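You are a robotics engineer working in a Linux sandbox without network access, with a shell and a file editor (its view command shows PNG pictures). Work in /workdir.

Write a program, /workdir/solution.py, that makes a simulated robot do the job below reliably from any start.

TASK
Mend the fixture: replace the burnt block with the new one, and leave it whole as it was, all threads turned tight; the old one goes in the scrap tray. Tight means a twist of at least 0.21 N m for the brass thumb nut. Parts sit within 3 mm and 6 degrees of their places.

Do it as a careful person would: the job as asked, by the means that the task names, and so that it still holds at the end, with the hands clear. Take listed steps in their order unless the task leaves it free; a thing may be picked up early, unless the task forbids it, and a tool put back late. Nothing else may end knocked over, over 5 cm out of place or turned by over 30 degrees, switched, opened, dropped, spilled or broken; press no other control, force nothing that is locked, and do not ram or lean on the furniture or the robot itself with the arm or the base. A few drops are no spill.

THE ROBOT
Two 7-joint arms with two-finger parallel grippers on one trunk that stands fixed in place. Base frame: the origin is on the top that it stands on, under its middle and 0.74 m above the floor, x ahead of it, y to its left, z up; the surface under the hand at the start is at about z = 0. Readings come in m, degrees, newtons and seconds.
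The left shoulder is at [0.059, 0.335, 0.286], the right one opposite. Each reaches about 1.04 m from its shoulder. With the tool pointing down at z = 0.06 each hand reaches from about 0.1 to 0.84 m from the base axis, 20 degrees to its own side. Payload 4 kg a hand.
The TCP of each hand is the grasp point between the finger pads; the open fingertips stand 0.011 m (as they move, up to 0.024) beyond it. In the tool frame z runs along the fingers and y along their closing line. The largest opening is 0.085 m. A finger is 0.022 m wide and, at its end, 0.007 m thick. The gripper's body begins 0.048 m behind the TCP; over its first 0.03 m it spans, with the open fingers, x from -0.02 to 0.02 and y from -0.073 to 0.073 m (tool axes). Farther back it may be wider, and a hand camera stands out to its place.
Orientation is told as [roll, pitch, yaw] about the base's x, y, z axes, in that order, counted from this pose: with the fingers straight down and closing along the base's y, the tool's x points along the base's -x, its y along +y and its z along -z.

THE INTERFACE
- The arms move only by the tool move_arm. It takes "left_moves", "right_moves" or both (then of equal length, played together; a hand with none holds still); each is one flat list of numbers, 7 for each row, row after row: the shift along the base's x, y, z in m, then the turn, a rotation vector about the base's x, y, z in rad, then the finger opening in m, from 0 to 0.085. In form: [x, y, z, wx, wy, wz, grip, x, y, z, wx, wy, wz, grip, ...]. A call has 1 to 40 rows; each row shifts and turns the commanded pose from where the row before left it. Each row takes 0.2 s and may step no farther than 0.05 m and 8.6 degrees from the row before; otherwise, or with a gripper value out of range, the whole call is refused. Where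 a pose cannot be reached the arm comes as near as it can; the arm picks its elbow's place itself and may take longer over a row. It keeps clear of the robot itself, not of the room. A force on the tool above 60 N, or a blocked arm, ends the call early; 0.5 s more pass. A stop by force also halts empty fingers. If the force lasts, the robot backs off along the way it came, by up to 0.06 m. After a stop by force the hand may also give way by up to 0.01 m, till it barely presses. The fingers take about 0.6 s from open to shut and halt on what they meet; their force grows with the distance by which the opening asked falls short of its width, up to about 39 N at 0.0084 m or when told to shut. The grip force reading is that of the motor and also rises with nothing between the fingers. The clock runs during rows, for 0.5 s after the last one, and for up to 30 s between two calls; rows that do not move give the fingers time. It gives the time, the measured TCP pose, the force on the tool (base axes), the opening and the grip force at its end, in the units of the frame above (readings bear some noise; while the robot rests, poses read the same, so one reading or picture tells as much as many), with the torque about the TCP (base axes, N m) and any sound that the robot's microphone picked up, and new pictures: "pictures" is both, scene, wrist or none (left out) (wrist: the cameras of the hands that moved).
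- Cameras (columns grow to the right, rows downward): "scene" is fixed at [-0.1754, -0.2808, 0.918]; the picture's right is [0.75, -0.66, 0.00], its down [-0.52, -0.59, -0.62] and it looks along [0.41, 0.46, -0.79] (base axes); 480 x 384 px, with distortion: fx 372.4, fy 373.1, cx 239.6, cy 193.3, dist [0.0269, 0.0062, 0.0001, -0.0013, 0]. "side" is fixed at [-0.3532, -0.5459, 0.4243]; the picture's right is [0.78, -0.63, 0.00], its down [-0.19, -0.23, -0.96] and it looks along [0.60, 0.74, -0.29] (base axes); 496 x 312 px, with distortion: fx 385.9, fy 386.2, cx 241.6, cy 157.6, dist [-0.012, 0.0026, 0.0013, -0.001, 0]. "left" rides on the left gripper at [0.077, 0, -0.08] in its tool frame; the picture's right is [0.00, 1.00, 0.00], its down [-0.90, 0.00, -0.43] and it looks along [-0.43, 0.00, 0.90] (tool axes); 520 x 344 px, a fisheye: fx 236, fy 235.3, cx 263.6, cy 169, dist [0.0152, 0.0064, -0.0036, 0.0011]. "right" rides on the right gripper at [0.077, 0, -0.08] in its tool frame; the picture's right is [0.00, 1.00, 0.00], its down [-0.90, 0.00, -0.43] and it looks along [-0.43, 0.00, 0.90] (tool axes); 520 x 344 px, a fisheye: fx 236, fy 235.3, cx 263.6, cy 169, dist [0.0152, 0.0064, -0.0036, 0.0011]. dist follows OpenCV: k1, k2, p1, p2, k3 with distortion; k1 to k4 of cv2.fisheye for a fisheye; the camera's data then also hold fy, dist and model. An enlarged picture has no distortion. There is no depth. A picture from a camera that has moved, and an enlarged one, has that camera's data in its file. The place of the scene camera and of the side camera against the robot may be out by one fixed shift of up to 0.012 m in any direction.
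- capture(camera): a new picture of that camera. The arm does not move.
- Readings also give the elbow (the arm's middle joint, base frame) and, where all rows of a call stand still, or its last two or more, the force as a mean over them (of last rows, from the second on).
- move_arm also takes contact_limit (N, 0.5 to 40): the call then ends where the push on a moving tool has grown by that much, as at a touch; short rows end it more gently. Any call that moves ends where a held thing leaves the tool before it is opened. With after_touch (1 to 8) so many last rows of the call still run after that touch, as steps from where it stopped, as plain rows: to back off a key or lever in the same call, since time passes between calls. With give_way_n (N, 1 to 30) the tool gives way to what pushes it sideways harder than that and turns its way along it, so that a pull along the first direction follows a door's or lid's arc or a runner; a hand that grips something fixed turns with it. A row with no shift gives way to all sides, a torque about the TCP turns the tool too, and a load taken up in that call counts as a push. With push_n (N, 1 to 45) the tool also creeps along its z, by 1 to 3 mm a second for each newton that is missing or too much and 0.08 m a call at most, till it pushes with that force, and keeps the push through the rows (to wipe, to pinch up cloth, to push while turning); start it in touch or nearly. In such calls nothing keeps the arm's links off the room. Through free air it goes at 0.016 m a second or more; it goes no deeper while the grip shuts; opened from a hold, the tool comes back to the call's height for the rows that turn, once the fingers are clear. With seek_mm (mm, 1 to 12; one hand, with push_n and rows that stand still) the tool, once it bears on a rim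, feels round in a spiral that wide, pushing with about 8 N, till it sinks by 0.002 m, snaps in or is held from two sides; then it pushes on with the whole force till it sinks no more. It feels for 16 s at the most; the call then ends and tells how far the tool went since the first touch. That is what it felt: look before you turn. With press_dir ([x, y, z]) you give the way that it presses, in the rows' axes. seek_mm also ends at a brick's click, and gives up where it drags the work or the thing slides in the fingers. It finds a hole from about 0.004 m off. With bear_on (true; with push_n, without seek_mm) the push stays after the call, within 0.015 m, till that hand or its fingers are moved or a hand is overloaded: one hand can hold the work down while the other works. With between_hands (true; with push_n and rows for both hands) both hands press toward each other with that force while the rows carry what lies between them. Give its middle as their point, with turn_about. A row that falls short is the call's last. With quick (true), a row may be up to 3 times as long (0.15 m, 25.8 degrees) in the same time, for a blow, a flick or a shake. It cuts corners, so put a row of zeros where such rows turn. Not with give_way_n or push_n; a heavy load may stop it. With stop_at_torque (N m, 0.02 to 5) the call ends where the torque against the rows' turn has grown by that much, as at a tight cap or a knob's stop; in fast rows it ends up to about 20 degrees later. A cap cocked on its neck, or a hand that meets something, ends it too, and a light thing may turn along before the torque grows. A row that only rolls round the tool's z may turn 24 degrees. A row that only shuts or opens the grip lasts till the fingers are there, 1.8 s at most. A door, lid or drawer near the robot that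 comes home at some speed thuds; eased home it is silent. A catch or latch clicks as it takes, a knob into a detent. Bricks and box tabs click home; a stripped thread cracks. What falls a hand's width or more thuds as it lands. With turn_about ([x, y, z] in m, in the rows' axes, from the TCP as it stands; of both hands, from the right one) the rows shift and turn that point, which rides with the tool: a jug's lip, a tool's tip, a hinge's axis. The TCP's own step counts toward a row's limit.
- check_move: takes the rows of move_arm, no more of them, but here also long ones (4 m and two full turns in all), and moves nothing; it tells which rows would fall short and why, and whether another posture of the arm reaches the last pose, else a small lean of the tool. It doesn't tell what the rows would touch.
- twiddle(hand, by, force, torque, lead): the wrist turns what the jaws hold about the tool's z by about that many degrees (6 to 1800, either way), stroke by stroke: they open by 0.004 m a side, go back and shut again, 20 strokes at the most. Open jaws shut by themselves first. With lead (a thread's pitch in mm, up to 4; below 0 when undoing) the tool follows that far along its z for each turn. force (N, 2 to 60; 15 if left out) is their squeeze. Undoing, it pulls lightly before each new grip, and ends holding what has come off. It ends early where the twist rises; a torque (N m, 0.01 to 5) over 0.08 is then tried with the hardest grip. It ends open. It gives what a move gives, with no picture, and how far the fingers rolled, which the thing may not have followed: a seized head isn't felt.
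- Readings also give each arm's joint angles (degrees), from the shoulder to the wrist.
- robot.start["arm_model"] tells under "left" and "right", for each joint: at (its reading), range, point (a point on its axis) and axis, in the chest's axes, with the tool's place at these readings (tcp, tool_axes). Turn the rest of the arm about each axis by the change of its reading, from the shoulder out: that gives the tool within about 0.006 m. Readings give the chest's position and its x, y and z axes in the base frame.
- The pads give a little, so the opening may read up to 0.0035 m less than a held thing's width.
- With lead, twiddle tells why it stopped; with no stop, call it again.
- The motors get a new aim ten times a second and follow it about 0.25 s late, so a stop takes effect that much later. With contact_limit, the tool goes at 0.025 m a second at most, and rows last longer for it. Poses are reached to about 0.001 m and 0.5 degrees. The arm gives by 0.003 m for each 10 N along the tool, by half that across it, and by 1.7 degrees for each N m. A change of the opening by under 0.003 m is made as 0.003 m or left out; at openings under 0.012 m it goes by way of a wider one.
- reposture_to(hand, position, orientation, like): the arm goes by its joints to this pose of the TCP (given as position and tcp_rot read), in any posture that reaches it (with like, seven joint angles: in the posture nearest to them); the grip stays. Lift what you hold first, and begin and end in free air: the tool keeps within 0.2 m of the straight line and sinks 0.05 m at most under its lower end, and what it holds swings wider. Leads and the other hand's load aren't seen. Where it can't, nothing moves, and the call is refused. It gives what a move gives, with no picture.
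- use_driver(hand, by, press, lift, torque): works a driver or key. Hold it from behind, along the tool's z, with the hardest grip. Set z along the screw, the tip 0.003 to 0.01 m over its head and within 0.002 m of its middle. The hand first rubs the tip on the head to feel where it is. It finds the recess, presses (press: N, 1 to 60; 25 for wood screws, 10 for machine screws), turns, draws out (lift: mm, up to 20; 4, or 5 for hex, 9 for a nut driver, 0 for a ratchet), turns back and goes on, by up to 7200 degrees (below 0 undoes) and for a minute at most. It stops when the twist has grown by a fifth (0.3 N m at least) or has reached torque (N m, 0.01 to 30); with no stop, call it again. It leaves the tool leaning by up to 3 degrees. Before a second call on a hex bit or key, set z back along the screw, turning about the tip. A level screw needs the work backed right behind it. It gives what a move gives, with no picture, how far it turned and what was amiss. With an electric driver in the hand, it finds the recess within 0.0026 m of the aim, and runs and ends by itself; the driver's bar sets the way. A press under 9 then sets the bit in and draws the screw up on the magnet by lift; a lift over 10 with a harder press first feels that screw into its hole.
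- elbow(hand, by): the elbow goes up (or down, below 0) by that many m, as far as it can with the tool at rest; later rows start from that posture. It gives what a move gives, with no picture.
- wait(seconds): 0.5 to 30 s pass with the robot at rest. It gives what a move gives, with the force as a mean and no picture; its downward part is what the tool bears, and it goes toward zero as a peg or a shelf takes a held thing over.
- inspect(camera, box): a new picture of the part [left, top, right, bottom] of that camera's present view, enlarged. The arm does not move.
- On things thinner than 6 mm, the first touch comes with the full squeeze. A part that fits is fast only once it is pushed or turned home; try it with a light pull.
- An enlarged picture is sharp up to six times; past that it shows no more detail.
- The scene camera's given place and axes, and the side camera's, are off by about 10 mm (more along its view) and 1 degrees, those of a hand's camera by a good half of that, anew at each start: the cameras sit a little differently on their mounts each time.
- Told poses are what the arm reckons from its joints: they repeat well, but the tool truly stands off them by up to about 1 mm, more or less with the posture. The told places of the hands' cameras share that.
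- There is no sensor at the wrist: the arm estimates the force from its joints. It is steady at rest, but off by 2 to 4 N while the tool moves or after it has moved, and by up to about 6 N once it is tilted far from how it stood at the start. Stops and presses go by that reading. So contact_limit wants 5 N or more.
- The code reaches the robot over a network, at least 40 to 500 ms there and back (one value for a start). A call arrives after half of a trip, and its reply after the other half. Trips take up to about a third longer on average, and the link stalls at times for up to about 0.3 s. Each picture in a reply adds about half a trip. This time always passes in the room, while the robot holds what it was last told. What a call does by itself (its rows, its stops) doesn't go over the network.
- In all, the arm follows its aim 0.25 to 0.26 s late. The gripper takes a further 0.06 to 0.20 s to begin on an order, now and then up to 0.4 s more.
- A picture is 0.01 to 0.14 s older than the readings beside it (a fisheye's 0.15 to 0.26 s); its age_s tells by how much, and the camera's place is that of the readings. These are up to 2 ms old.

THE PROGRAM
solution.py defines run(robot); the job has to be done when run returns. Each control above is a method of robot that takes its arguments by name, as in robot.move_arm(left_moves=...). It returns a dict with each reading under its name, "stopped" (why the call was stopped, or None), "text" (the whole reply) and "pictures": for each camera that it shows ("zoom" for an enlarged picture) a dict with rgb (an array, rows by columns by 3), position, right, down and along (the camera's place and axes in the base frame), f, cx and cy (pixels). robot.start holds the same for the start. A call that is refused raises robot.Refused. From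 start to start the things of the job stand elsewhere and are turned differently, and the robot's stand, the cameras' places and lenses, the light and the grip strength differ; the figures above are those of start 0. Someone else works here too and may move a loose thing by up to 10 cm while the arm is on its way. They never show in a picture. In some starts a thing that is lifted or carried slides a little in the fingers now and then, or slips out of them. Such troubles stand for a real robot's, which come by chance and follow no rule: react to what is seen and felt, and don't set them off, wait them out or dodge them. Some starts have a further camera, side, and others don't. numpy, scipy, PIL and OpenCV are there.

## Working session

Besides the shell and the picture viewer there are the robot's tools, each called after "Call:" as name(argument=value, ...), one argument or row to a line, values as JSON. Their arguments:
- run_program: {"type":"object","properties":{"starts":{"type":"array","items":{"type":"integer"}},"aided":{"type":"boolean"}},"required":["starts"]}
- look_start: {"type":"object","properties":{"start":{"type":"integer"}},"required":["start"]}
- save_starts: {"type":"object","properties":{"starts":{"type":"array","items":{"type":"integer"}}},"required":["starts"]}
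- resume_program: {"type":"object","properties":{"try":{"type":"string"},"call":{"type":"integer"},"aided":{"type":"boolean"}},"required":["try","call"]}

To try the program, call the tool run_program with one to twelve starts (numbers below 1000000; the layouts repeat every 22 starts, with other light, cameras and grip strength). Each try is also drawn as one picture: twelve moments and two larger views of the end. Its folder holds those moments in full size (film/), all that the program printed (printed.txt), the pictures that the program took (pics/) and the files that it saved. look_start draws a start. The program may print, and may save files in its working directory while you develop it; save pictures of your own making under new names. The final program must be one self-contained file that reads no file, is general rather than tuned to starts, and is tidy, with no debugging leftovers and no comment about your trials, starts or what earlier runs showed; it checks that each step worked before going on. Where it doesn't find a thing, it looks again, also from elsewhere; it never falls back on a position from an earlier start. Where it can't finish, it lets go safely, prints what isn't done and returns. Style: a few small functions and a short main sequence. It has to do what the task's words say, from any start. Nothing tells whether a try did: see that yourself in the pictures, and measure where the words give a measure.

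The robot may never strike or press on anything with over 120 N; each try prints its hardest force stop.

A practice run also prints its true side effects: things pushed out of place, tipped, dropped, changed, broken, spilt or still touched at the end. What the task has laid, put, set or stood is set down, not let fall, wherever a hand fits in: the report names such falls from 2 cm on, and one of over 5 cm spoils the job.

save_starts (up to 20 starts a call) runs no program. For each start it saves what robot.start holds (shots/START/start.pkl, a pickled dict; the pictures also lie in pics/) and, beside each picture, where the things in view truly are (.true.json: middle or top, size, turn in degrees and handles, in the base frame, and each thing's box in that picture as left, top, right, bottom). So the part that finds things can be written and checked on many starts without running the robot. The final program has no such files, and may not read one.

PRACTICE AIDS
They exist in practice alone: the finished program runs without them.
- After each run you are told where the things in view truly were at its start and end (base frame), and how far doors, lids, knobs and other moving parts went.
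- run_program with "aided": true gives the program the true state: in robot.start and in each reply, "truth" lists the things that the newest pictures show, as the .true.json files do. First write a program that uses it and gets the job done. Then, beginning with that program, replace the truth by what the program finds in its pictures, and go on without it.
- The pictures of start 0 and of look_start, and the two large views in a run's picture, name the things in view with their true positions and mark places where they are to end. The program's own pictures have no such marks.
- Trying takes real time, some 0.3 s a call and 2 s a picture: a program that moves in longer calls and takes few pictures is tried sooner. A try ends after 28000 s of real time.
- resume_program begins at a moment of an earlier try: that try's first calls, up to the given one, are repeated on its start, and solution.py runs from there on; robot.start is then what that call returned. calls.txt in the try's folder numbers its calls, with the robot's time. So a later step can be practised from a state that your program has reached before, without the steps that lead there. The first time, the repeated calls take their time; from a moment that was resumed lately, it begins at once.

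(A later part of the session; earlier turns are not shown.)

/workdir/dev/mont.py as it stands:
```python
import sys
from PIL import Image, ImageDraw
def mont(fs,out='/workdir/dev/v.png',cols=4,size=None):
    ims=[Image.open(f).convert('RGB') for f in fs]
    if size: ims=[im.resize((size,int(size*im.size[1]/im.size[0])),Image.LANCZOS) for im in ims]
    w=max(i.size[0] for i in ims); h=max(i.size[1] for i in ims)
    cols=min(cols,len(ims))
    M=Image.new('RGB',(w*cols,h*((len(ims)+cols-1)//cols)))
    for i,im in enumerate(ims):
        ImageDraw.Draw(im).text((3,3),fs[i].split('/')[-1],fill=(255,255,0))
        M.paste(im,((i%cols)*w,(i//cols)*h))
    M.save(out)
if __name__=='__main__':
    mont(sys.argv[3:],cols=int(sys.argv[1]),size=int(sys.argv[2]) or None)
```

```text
truly, at the start (base frame, m): fixture base middle [0.151, 0.589, 0.071], turned -141.0 degrees; new block middle [0.012, 0.212, 0.015], turned -127.0 degrees; blue nest plate middle [0.151, 0.589, 0.083], turned -141.0 degrees; black spacer middle [0.209, 0.636, 0.1], turned -141.0 degrees; black spacer middle [0.093, 0.541, 0.1], turned -141.0 degrees; press bar middle [0.151, 0.589, 0.112], turned -141.0 degrees; brass thumb nut middle [0.209, 0.636, 0.133], turned -141.0 degrees; brass thumb nut middle [0.093, 0.541, 0.133], turned -141.0 degrees; burnt block middle [0.151, 0.589, 0.067], turned -141.0 degrees; scrap tray top [0.185, 0.14, 0.004], turned -90.0 degrees; bottom right small parts cabinet drawer middle [0.515, 0.105, 0.339], slid to 0.0 (shut 0.0, open 0.125); third right small parts cabinet drawer middle [0.515, 0.105, 0.412], slid to 0.0 (shut 0.0, open 0.125); bottom third small parts cabinet drawer middle [0.515, 0.202, 0.339], slid to 0.0 (shut 0.0, open 0.125); second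 right small parts cabinet drawer middle [0.515, 0.105, 0.485], slid to 0.0 (shut 0.0, open 0.125); third third small parts cabinet drawer middle [0.515, 0.202, 0.412], slid to 0.0 (shut 0.0, open 0.125); second third small parts cabinet drawer middle [0.515, 0.202, 0.485], slid to 0.0 (shut 0.0, open 0.125)
truly, at the end (base frame, m): fixture base middle [0.15, 0.589, 0.071], turned -141.0 degrees; new block middle [0.151, 0.59, 0.067], turned -141.0 degrees; blue nest plate middle [0.151, 0.589, 0.083], turned -141.0 degrees; black spacer middle [0.208, 0.637, 0.1], turned -72.0 degrees; black spacer middle [0.093, 0.542, 0.1], turned -139.0 degrees; press bar middle [0.151, 0.59, 0.112], turned -141.0 degrees; brass thumb nut middle [0.209, 0.637, 0.133], turned 92.0 degrees; brass thumb nut middle [0.092, 0.542, 0.133], turned 115.0 degrees; burnt block middle [0.185, 0.126, 0.019], turned 90.0 degrees; scrap tray top [0.185, 0.14, 0.004], turned -90.0 degrees; top second small parts cabinet drawer middle [0.515, 0.299, 0.558], slid to 0.0 (shut 0.0, open 0.125); top left small parts cabinet drawer middle [0.515, 0.396, 0.558], slid to 0.0 (shut 0.0, open 0.125); top third small parts cabinet drawer middle [0.515, 0.202, 0.558], slid to 0.0 (shut 0.0, open 0.125); second second small parts cabinet drawer middle [0.515, 0.299, 0.485], slid to 0.0 (shut 0.0, open 0.125); second left small parts cabinet drawer middle [0.515, 0.396, 0.485], slid to 0.0 (shut 0.0, open 0.125); second third small parts cabinet drawer middle [0.515, 0.202, 0.485], slid to 0.0 (shut 0.0, open 0.125)
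truly, parts that move: bottom right small parts cabinet drawer slides from 0 (shut) to 125 (open) mm: 0 at the start, 0 to 0 on the way, 0 at the end; third right small parts cabinet drawer slides from 0 (shut) to 125 (open) mm: 0 at the start, 0 to 0 on the way, 0 at the end; bottom third small parts cabinet drawer slides from 0 (shut) to 125 (open) mm: 0 at the start, 0 to 0 on the way, 0 at the end; second right small parts cabinet drawer slides from 0 (shut) to 125 (open) mm: 0 at the start, 0 to 0 on the way, 0 at the end; third third small parts cabinet drawer slides from 0 (shut) to 125 (open) mm: 0 at the start, 0 to 0 on the way, 0 at the end; second third small parts cabinet drawer slides from 0 (shut) to 125 (open) mm: 0 at the start, 0 to 0 on the way, 0 at the end; second second small parts cabinet drawer slides from 0 (shut) to 125 (open) mm: 0 at the start, 0 to 0 on the way, 0 at the end; third second small parts cabinet drawer slides from 0 (shut) to 125 (open) mm: 0 at the start, 0 to 0 on the way, 0 at the end

start 261: the program ran to its end; ended at 1480 s after 646 calls; force stops 0; side effects: none; picture: runs/042_start261/film.png
truly, at the start (base frame, m): fixture base middle [0.167, 0.029, 0.071], turned -119.0 degrees; new block middle [0.08, -0.208, 0.015], turned -110.0 degrees; blue nest plate middle [0.167, 0.029, 0.083], turned -119.0 degrees; black spacer middle [0.204, 0.095, 0.1], turned -119.0 degrees; black spacer middle [0.131, -0.037, 0.1], turned -119.0 degrees; press bar middle [0.167, 0.029, 0.112], turned -119.0 degrees; brass thumb nut middle [0.204, 0.095, 0.133], turned -119.0 degrees; brass thumb nut middle [0.131, -0.037, 0.133], turned -119.0 degrees; burnt block middle [0.167, 0.029, 0.067], turned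 -119.0 degrees; scrap tray top [0.235, -0.21, 0.004], turned -90.0 degrees; third right small parts cabinet drawer middle [0.565, -0.246, 0.412], slid to 0.0 (shut 0.0, open 0.125); bottom right small parts cabinet drawer middle [0.565, -0.246, 0.339], slid to 0.0 (shut 0.0, open 0.125); third third small parts cabinet drawer middle [0.565, -0.149, 0.412], slid to 0.0 (shut 0.0, open 0.125); bottom third small parts cabinet drawer middle [0.565, -0.149, 0.339], slid to 0.0 (shut 0.0, open 0.125); second third small parts cabinet drawer middle [0.565, -0.149, 0.485], slid to 0.0 (shut 0.0, open 0.125); third left small parts cabinet drawer middle [0.565, 0.045, 0.412], slid to 0.0 (shut 0.0, open 0.125)
truly, at the end (base frame, m): fixture base middle [0.168, 0.029, 0.071], turned -119.0 degrees; new block middle [0.168, 0.029, 0.067], turned -119.0 degrees; blue nest plate middle [0.167, 0.029, 0.083], turned -119.0 degrees; black spacer middle [0.203, 0.094, 0.1], turned 128.0 degrees; black spacer middle [0.132, -0.036, 0.1], turned -121.0 degrees; press bar middle [0.167, 0.029, 0.112], turned -119.0 degrees; brass thumb nut middle [0.204, 0.095, 0.133], turned 21.0 degrees; brass thumb nut middle [0.131, -0.037, 0.133], turned -17.0 degrees; burnt block middle [0.235, -0.179, 0.019], turned -180.0 degrees; scrap tray top [0.235, -0.21, 0.004], turned -90.0 degrees; top right small parts cabinet drawer middle [0.565, -0.246, 0.558], slid to 0.0 (shut 0.0, open 0.125); second right small parts cabinet drawer middle [0.565, -0.246, 0.485], slid to 0.0 (shut 0.0, open 0.125); top third small parts cabinet drawer middle [0.565, -0.149, 0.558], slid to 0.0 (shut 0.0, open 0.125); second third small parts cabinet drawer middle [0.565, -0.149, 0.485], slid to 0.0 (shut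 0.0, open 0.125); third right small parts cabinet drawer middle [0.565, -0.246, 0.412], slid to 0.0 (shut 0.0, open 0.125); top second small parts cabinet drawer middle [0.565, -0.052, 0.558], slid to 0.0 (shut 0.0, open 0.125)
truly, parts that move: third right small parts cabinet drawer slides from 0 (shut) to 125 (open) mm: 0 at the start, 0 to 0 on the way, 0 at the end; bottom right small parts cabinet drawer slides from 0 (shut) to 125 (open) mm: 0 at the start, 0 to 0 on the way, 0 at the end; third third small parts cabinet drawer slides from 0 (shut) to 125 (open) mm: 0 at the start, 0 to 0 on the way, 0 at the end; bottom third small parts cabinet drawer slides from 0 (shut) to 125 (open) mm: 0 at the start, 0 to 0 on the way, 0 at the end; second third small parts cabinet drawer slides from 0 (shut) to 125 (open) mm: 0 at the start, 0 to 0 on the way, 0 at the end; third left small parts cabinet drawer slides from 0 (shut) to 125 (open) mm: 0 at the start, 0 to 0 on the way, 0 at the end; third second small parts cabinet drawer slides from 0 (shut) to 125 (open) mm: 0 at the start, 0 to 0 on the way, 0 at the end; second second small parts cabinet drawer slides from 0 (shut) to 125 (open) mm: 0 at the start, 0 to 0 on the way, 0 at the end

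start 262: the program ran to its end; ended at 1479 s after 651 calls; force stops 0; side effects: none; picture: runs/042_start262/film.png
truly, at the start (base frame, m): fixture base middle [0.161, 0.076, 0.071], turned -108.0 degrees; new block middle [0.082, -0.143, 0.015], turned -40.0 degrees; blue nest plate middle [0.161, 0.076, 0.083], turned -108.0 degrees; black spacer middle [0.184, 0.148, 0.1], turned -108.0 degrees; black spacer middle [0.137, 0.005, 0.1], turned -108.0 degrees; press bar middle [0.161, 0.076, 0.112], turned -108.0 degrees; brass thumb nut middle [0.184, 0.148, 0.133], turned -108.0 degrees; brass thumb nut middle [0.137, 0.005, 0.133], turned -108.0 degrees; burnt block middle [0.161, 0.076, 0.067], turned -108.0 degrees; scrap tray top [0.235, -0.26, 0.004], turned -90.0 degrees; bottom second small parts cabinet drawer middle [0.565, -0.102, 0.339], slid to 0.0 (shut 0.0, open 0.125); third second small parts cabinet drawer middle [0.565, -0.102, 0.412], slid to 0.0 (shut 0.0, open 0.125); bottom left small parts cabinet drawer middle [0.565, -0.005, 0.339], slid to 0.0 (shut 0.0, open 0.125); bottom third small parts cabinet drawer middle [0.565, -0.199, 0.339], slid to 0.0 (shut 0.0, open 0.125); third left small parts cabinet drawer middle [0.565, -0.005, 0.412], slid to 0.0 (shut 0.0, open 0.125); third third small parts cabinet drawer middle [0.565, -0.199, 0.412], slid to 0.0 (shut 0.0, open 0.125)
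truly, at the end (base frame, m): fixture base middle [0.161, 0.076, 0.071], turned -108.0 degrees; new block middle [0.161, 0.077, 0.067], turned 72.0 degrees; blue nest plate middle [0.161, 0.076, 0.083], turned -108.0 degrees; black spacer middle [0.183, 0.147, 0.1], turned -132.0 degrees; black spacer middle [0.138, 0.005, 0.1], turned -85.0 degrees; press bar middle [0.161, 0.077, 0.112], turned -108.0 degrees; brass thumb nut middle [0.184, 0.148, 0.133], turned 145.0 degrees; brass thumb nut middle [0.138, 0.005, 0.133], turned 105.0 degrees; burnt block middle [0.235, -0.248, 0.019], turned -90.0 degrees; scrap tray top [0.235, -0.26, 0.004], turned -90.0 degrees; top right small parts cabinet drawer middle [0.565, -0.296, 0.558], slid to 0.0 (shut 0.0, open 0.125); top third small parts cabinet drawer middle [0.565, -0.199, 0.558], slid to 0.0 (shut 0.0, open 0.125); second right small parts cabinet drawer middle [0.565, -0.296, 0.485], slid to 0.0 (shut 0.0, open 0.125); second third small parts cabinet drawer middle [0.565, -0.199, 0.485], slid to 0.0 (shut 0.0, open 0.125); top second small parts cabinet drawer middle [0.565, -0.102, 0.558], slid to 0.0 (shut 0.0, open 0.125); third right small parts cabinet drawer middle [0.565, -0.296, 0.412], slid to 0.0 (shut 0.0, open 0.125)
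truly, parts that move: bottom second small parts cabinet drawer slides from 0 (shut) to 125 (open) mm: 0 at the start, 0 to 0 on the way, 0 at the end; third second small parts cabinet drawer slides from 0 (shut) to 125 (open) mm: 0 at the start, 0 to 0 on the way, 0 at the end; bottom left small parts cabinet drawer slides from 0 (shut) to 125 (open) mm: 0 at the start, 0 to 0 on the way, 0 at the end; bottom third small parts cabinet drawer slides from 0 (shut) to 125 (open) mm: 0 at the start, 0 to 0 on the way, 0 at the end; third left small parts cabinet drawer slides from 0 (shut) to 125 (open) mm: 0 at the start, 0 to 0 on the way, 0 at the end; third third small parts cabinet drawer slides from 0 (shut) to 125 (open) mm: 0 at the start, 0 to 0 on the way, 0 at the end; second right small parts cabinet drawer slides from 0 (shut) to 125 (open) mm: 0 at the start, 0 to 0 on the way, 0 at the end; third right small parts cabinet drawer slides from 0 (shut) to 125 (open) mm: 0 at the start, 0 to 0 on the way, 0 at the end

start 263: the program ran to its end; ended at 1412 s after 609 calls; force stops 0; side effects: none; picture: runs/042_start263/film.png
truly, at the start (base frame, m): fixture base middle [0.273, 0.134, 0.071], turned -87.0 degrees; new block middle [0.028, -0.159, 0.015], turned -26.0 degrees; blue nest plate middle [0.273, 0.134, 0.083], turned -87.0 degrees; black spacer middle [0.269, 0.209, 0.1], turned -87.0 degrees; black spacer middle [0.276, 0.06, 0.1], turned -87.0 degrees; press bar middle [0.273, 0.134, 0.112], turned -87.0 degrees; brass thumb nut middle [0.269, 0.209, 0.133], turned -87.0 degrees; brass thumb nut middle [0.276, 0.06, 0.133], turned -87.0 degrees; burnt block middle [0.273, 0.134, 0.067], turned -87.0 degrees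; scrap tray top [0.235, -0.21, 0.004], turned -90.0 degrees; third second small parts cabinet drawer middle [0.565, -0.052, 0.412], slid to 0.0 (shut 0.0, open 0.125); bottom second small parts cabinet drawer middle [0.565, -0.052, 0.339], slid to 0.0 (shut 0.0, open 0.125); third left small parts cabinet drawer middle [0.565, 0.045, 0.412], slid to 0.0 (shut 0.0, open 0.125); bottom left small parts cabinet drawer middle [0.565, 0.045, 0.339], slid to 0.0 (shut 0.0, open 0.125); third third small parts cabinet drawer middle [0.565, -0.149, 0.412], slid to 0.0 (shut 0.0, open 0.125); bottom third small parts cabinet drawer middle [0.565, -0.149, 0.339], slid to 0.0 (shut 0.0, open 0.125)
truly, at the end (base frame, m): fixture base middle [0.273, 0.134, 0.071], turned -87.0 degrees; new block middle [0.273, 0.134, 0.067], turned 92.0 degrees; blue nest plate middle [0.273, 0.134, 0.083], turned -87.0 degrees; black spacer middle [0.269, 0.21, 0.1], turned -56.0 degrees; black spacer middle [0.276, 0.059, 0.1], turned 135.0 degrees; press bar middle [0.273, 0.135, 0.112], turned -87.0 degrees; brass thumb nut middle [0.269, 0.209, 0.133], turned 132.0 degrees; brass thumb nut middle [0.276, 0.06, 0.133], turned 77.0 degrees; burnt block middle [0.236, -0.196, 0.019], turned -120.0 degrees; scrap tray top [0.235, -0.21, 0.004], turned -90.0 degrees; top right small parts cabinet drawer middle [0.565, -0.246, 0.558], slid to 0.0 (shut 0.0, open 0.125); second right small parts cabinet drawer middle [0.565, -0.246, 0.485], slid to 0.0 (shut 0.0, open 0.125); top third small parts cabinet drawer middle [0.565, -0.149, 0.558], slid to 0.0 (shut 0.0, open 0.125); second third small parts cabinet drawer middle [0.565, -0.149, 0.485], slid to 0.0 (shut 0.0, open 0.125); third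 right small parts cabinet drawer middle [0.565, -0.246, 0.412], slid to 0.0 (shut 0.0, open 0.125); top second small parts cabinet drawer middle [0.565, -0.052, 0.558], slid to 0.0 (shut 0.0, open 0.125)
truly, parts that move: third second small parts cabinet drawer slides from 0 (shut) to 125 (open) mm: 0 at the start, 0 to 0 on the way, 0 at the end; bottom second small parts cabinet drawer slides from 0 (shut) to 125 (open) mm: 0 at the start, 0 to 0 on the way, 0 at the end; third left small parts cabinet drawer slides from 0 (shut) to 125 (open) mm: 0 at the start, 0 to 0 on the way, 0 at the end; bottom left small parts cabinet drawer slides from 0 (shut) to 125 (open) mm: 0 at the start, 0 to 0 on the way, 0 at the end; third third small parts cabinet drawer slides from 0 (shut) to 125 (open) mm: 0 at the start, 0 to 0 on the way, 0 at the end; bottom third small parts cabinet drawer slides from 0 (shut) to 125 (open) mm: 0 at the start, 0 to 0 on the way, 0 at the end; third right small parts cabinet drawer slides from 0 (shut) to 125 (open) mm: 0 at the start, 0 to 0 on the way, 0 at the end; bottom right small parts cabinet drawer slides from 0 (shut) to 125 (open) mm: 0 at the start, 0 to 0 on the way, 0 at the end

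start 277: the program ran to its end; ended at 1719 s after 654 calls; force stops 0; side effects: none; picture: runs/042_start277/film.png
truly, at the start (base frame, m): fixture base middle [0.219, 0.119, 0.071], turned -80.0 degrees; new block middle [0.104, -0.185, 0.015], turned -103.0 degrees; blue nest plate middle [0.219, 0.119, 0.083], turned -80.0 degrees; black spacer middle [0.205, 0.192, 0.1], turned -80.0 degrees; black spacer middle [0.232, 0.045, 0.1], turned -80.0 degrees; press bar middle [0.219, 0.119, 0.112], turned -80.0 degrees; brass thumb nut middle [0.205, 0.192, 0.133], turned -80.0 degrees; brass thumb nut middle [0.232, 0.045, 0.133], turned -80.0 degrees; burnt block middle [0.219, 0.119, 0.067], turned -80.0 degrees; scrap tray top [0.235, -0.21, 0.004], turned -90.0 degrees; third second small parts cabinet drawer middle [0.565, -0.052, 0.412], slid to 0.0 (shut 0.0, open 0.125); bottom second small parts cabinet drawer middle [0.565, -0.052, 0.339], slid to 0.0 (shut 0.0, open 0.125); third left small parts cabinet drawer middle [0.565, 0.045, 0.412], slid to 0.0 (shut 0.0, open 0.125); bottom left small parts cabinet drawer middle [0.565, 0.045, 0.339], slid to 0.0 (shut 0.0, open 0.125); second second small parts cabinet drawer middle [0.565, -0.052, 0.485], slid to 0.0 (shut 0.0, open 0.125); third third small parts cabinet drawer middle [0.565, -0.149, 0.412], slid to 0.0 (shut 0.0, open 0.125)
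truly, at the end (base frame, m): fixture base middle [0.219, 0.119, 0.071], turned -79.0 degrees; new block middle [0.219, 0.118, 0.067], turned -80.0 degrees; blue nest plate middle [0.218, 0.119, 0.083], turned -79.0 degrees; black spacer middle [0.205, 0.193, 0.1], turned -104.0 degrees; black spacer middle [0.232, 0.045, 0.1], turned -171.0 degrees; press bar middle [0.218, 0.119, 0.112], turned -79.0 degrees; brass thumb nut middle [0.205, 0.192, 0.133], turned -162.0 degrees; brass thumb nut middle [0.232, 0.045, 0.133], turned 131.0 degrees; burnt block middle [0.236, -0.18, 0.019], turned -180.0 degrees; scrap tray top [0.235, -0.21, 0.004], turned -90.0 degrees; top right small parts cabinet drawer middle [0.565, -0.246, 0.558], slid to 0.0 (shut 0.0, open 0.125); second right small parts cabinet drawer middle [0.565, -0.246, 0.485], slid to 0.0 (shut 0.0, open 0.125); top third small parts cabinet drawer middle [0.565, -0.149, 0.558], slid to 0.0 (shut 0.0, open 0.125); second third small parts cabinet drawer middle [0.565, -0.149, 0.485], slid to 0.0 (shut 0.0, open 0.125); third right small parts cabinet drawer middle [0.565, -0.246, 0.412], slid to 0.0 (shut 0.0, open 0.125); top second small parts cabinet drawer middle [0.565, -0.052, 0.558], slid to 0.0 (shut 0.0, open 0.125)
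truly, parts that move: third second small parts cabinet drawer slides from 0 (shut) to 125 (open) mm: 0 at the start, 0 to 0 on the way, 0 at the end; bottom second small parts cabinet drawer slides from 0 (shut) to 125 (open) mm: 0 at the start, 0 to 0 on the way, 0 at the end; third left small parts cabinet drawer slides from 0 (shut) to 125 (open) mm: 0 at the start, 0 to 0 on the way, 0 at the end; bottom left small parts cabinet drawer slides from 0 (shut) to 125 (open) mm: 0 at the start, 0 to 0 on the way, 0 at the end; second second small parts cabinet drawer slides from 0 (shut) to 125 (open) mm: 0 at the start, 0 to 0 on the way, 0 at the end; third third small parts cabinet drawer slides from 0 (shut) to 125 (open) mm: 0 at the start, 0 to 0 on the way, 0 at the end; third right small parts cabinet drawer slides from 0 (shut) to 125 (open) mm: 0 at the start, 0 to 0 on the way, 0 at the end; bottom right small parts cabinet drawer slides from 0 (shut) to 125 (open) mm: 0 at the start, 0 to 0 on the way, 0 at the end

start 281: the program ran to its end; ended at 1489 s after 611 calls; force stops 0; side effects: none; picture: runs/042_start281/film.png
truly, at the start (base frame, m): fixture base middle [0.216, 0.128, 0.071], turned -109.0 degrees; new block middle [0.077, -0.214, 0.015], turned -135.0 degrees; blue nest plate middle [0.216, 0.128, 0.083], turned -109.0 degrees; black spacer middle [0.24, 0.199, 0.1], turned -109.0 degrees; black spacer middle [0.192, 0.057, 0.1], turned -109.0 degrees; press bar middle [0.216, 0.128, 0.112], turned -109.0 degrees; brass thumb nut middle [0.24, 0.199, 0.133], turned -109.0 degrees; brass thumb nut middle [0.192, 0.057, 0.133], turned -109.0 degrees; burnt block middle [0.216, 0.128, 0.067], turned -109.0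 degrees; scrap tray top [0.235, -0.21, 0.004], turned -90.0 degrees; bottom second small parts cabinet drawer middle [0.565, -0.052, 0.339], slid to 0.0 (shut 0.0, open 0.125); bottom left small parts cabinet drawer middle [0.565, 0.045, 0.339], slid to 0.0 (shut 0.0, open 0.125); third second small parts cabinet drawer middle [0.565, -0.052, 0.412], slid to 0.0 (shut 0.0, open 0.125); third left small parts cabinet drawer middle [0.565, 0.045, 0.412], slid to 0.0 (shut 0.0, open 0.125); bottom third small parts cabinet drawer middle [0.565, -0.149, 0.339], slid to 0.0 (shut 0.0, open 0.125); second second small parts cabinet drawer middle [0.565, -0.052, 0.485], slid to 0.0 (shut 0.0, open 0.125)
truly, at the end (base frame, m): fixture base middle [0.216, 0.128, 0.071], turned -109.0 degrees; new block middle [0.216, 0.128, 0.067], turned -109.0 degrees; blue nest plate middle [0.216, 0.128, 0.083], turned -109.0 degrees; black spacer middle [0.239, 0.199, 0.1], turned -64.0 degrees; black spacer middle [0.192, 0.057, 0.1], turned -106.0 degrees; press bar middle [0.216, 0.129, 0.112], turned -109.0 degrees; brass thumb nut middle [0.24, 0.199, 0.133], turned -16.0 degrees; brass thumb nut middle [0.192, 0.057, 0.133], turned 128.0 degrees; burnt block middle [0.25, -0.196, 0.019], turned -90.0 degrees; scrap tray top [0.235, -0.21, 0.004], turned -90.0 degrees; top right small parts cabinet drawer middle [0.565, -0.246, 0.558], slid to 0.0 (shut 0.0, open 0.125); second right small parts cabinet drawer middle [0.565, -0.246, 0.485], slid to 0.0 (shut 0.0, open 0.125); top third small parts cabinet drawer middle [0.565, -0.149, 0.558], slid to 0.0 (shut 0.0, open 0.125); second third small parts cabinet drawer middle [0.565, -0.149, 0.485], slid to 0.0 (shut 0.0, open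 0.125); third right small parts cabinet drawer middle [0.565, -0.246, 0.412], slid to 0.0 (shut 0.0, open 0.125); top second small parts cabinet drawer middle [0.565, -0.052, 0.558], slid to 0.0 (shut 0.0, open 0.125)
truly, parts that move: bottom second small parts cabinet drawer slides from 0 (shut) to 125 (open) mm: 0 at the start, 0 to 0 on the way, 0 at the end; bottom left small parts cabinet drawer slides from 0 (shut) to 125 (open) mm: 0 at the start, 0 to 0 on the way, 0 at the end; third second small parts cabinet drawer slides from 0 (shut) to 125 (open) mm: 0 at the start, 0 to 0 on the way, 0 at the end; third left small parts cabinet drawer slides from 0 (shut) to 125 (open) mm: 0 at the start, 0 to 0 on the way, 0 at the end; bottom third small parts cabinet drawer slides from 0 (shut) to 125 (open) mm: 0 at the start, 0 to 0 on the way, 0 at the end; second second small parts cabinet drawer slides from 0 (shut) to 125 (open) mm: 0 at the start, 0 to 0 on the way, 0 at the end; second right small parts cabinet drawer slides from 0 (shut) to 125 (open) mm: 0 at the start, 0 to 0 on the way, 0 at the end; third right small parts cabinet drawer slides from 0 (shut) to 125 (open) mm: 0 at the start, 0 to 0 on the way, 0 at the end
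```

```bash
cd /workdir; for s in 254 255 256 257 258 259 260 261 262 263 277 281; do echo "$s: [$(cat runs/042_start$s/printed.txt | cut -c1-200 | tr '\n' '|')] twiddles $(grep -c twiddle runs/042_start$s/calls.txt) captures $(grep -c capture runs/042_start$s/calls.txt)"; done; cmp solution.py dev/final_041.py && cmp solution.py runs/042_start254/solution.py && echo same; grep -nE "open\(|truth|pickle|print\(|start [0-9]|trial" solution.py
python3 - <<'EOF'
import sys,glob,re; sys.path.insert(0,'dev')
from mont import mont
fs=[]
for s in (254,255,256,257,258,259,260,261,262,263,277,281):
    d=f'runs/042_start{s}/pics/'
    allp=sorted(glob.glob(d+'*.png'),key=lambda f:int(f.split('/')[-1].split('_')[0]))
    wide=[i for i,f in enumerate(allp) if 'zoom' not in f and int(f.split('/')[-1].split('_')[0])>20]
    if wide: print(s,[allp[i].split('/')[-1][:3] for i in wide[::3]])
    for i in wide[::3]:
        fs+= [allp[i-2],allp[i-1],allp[i+3],allp[i+5]]
print(len(fs)); mont(fs,cols=8,size=190)
EOF
```

```text
254: [] twiddles 16 captures 5
255: [] twiddles 16 captures 5
256: [] twiddles 16 captures 2
257: [] twiddles 16 captures 8
258: [] twiddles 17 captures 11
259: [] twiddles 16 captures 2
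260: [] twiddles 16 captures 2
261: [] twiddles 16 captures 2
262: [] twiddles 16 captures 2
263: [] twiddles 17 captures 2
277: [] twiddles 16 captures 5
281: [] twiddles 16 captures 2
same
1081:        print(f'Stopped: {trouble}. Not done:', ', '.join(step[0] for step in steps) or 'take the hands away')
254 ['453']
255 ['108']
257 ['098', '617']
258 ['582', '657', '784']
277 ['095']
32
```

View /workdir/dev/v.png

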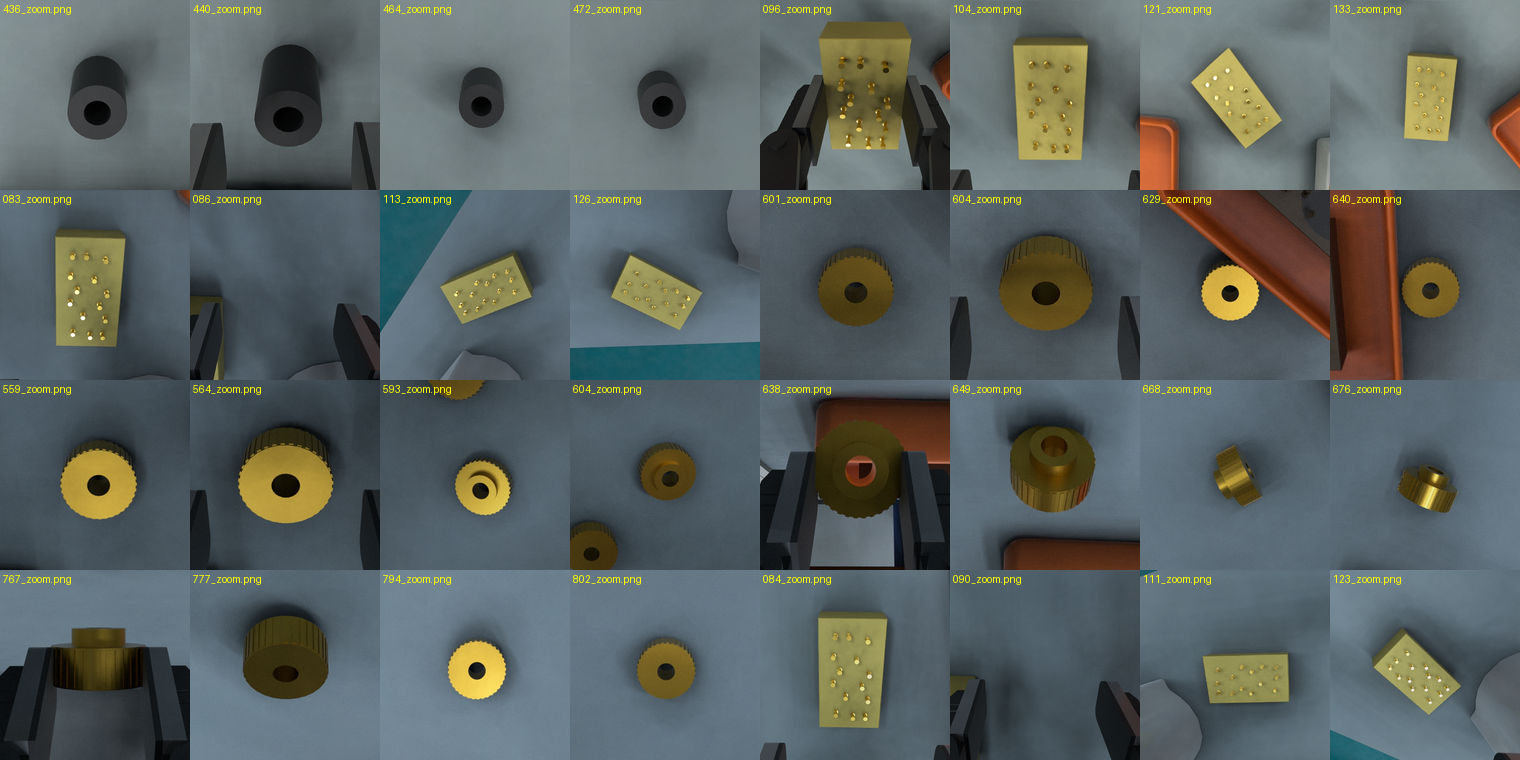

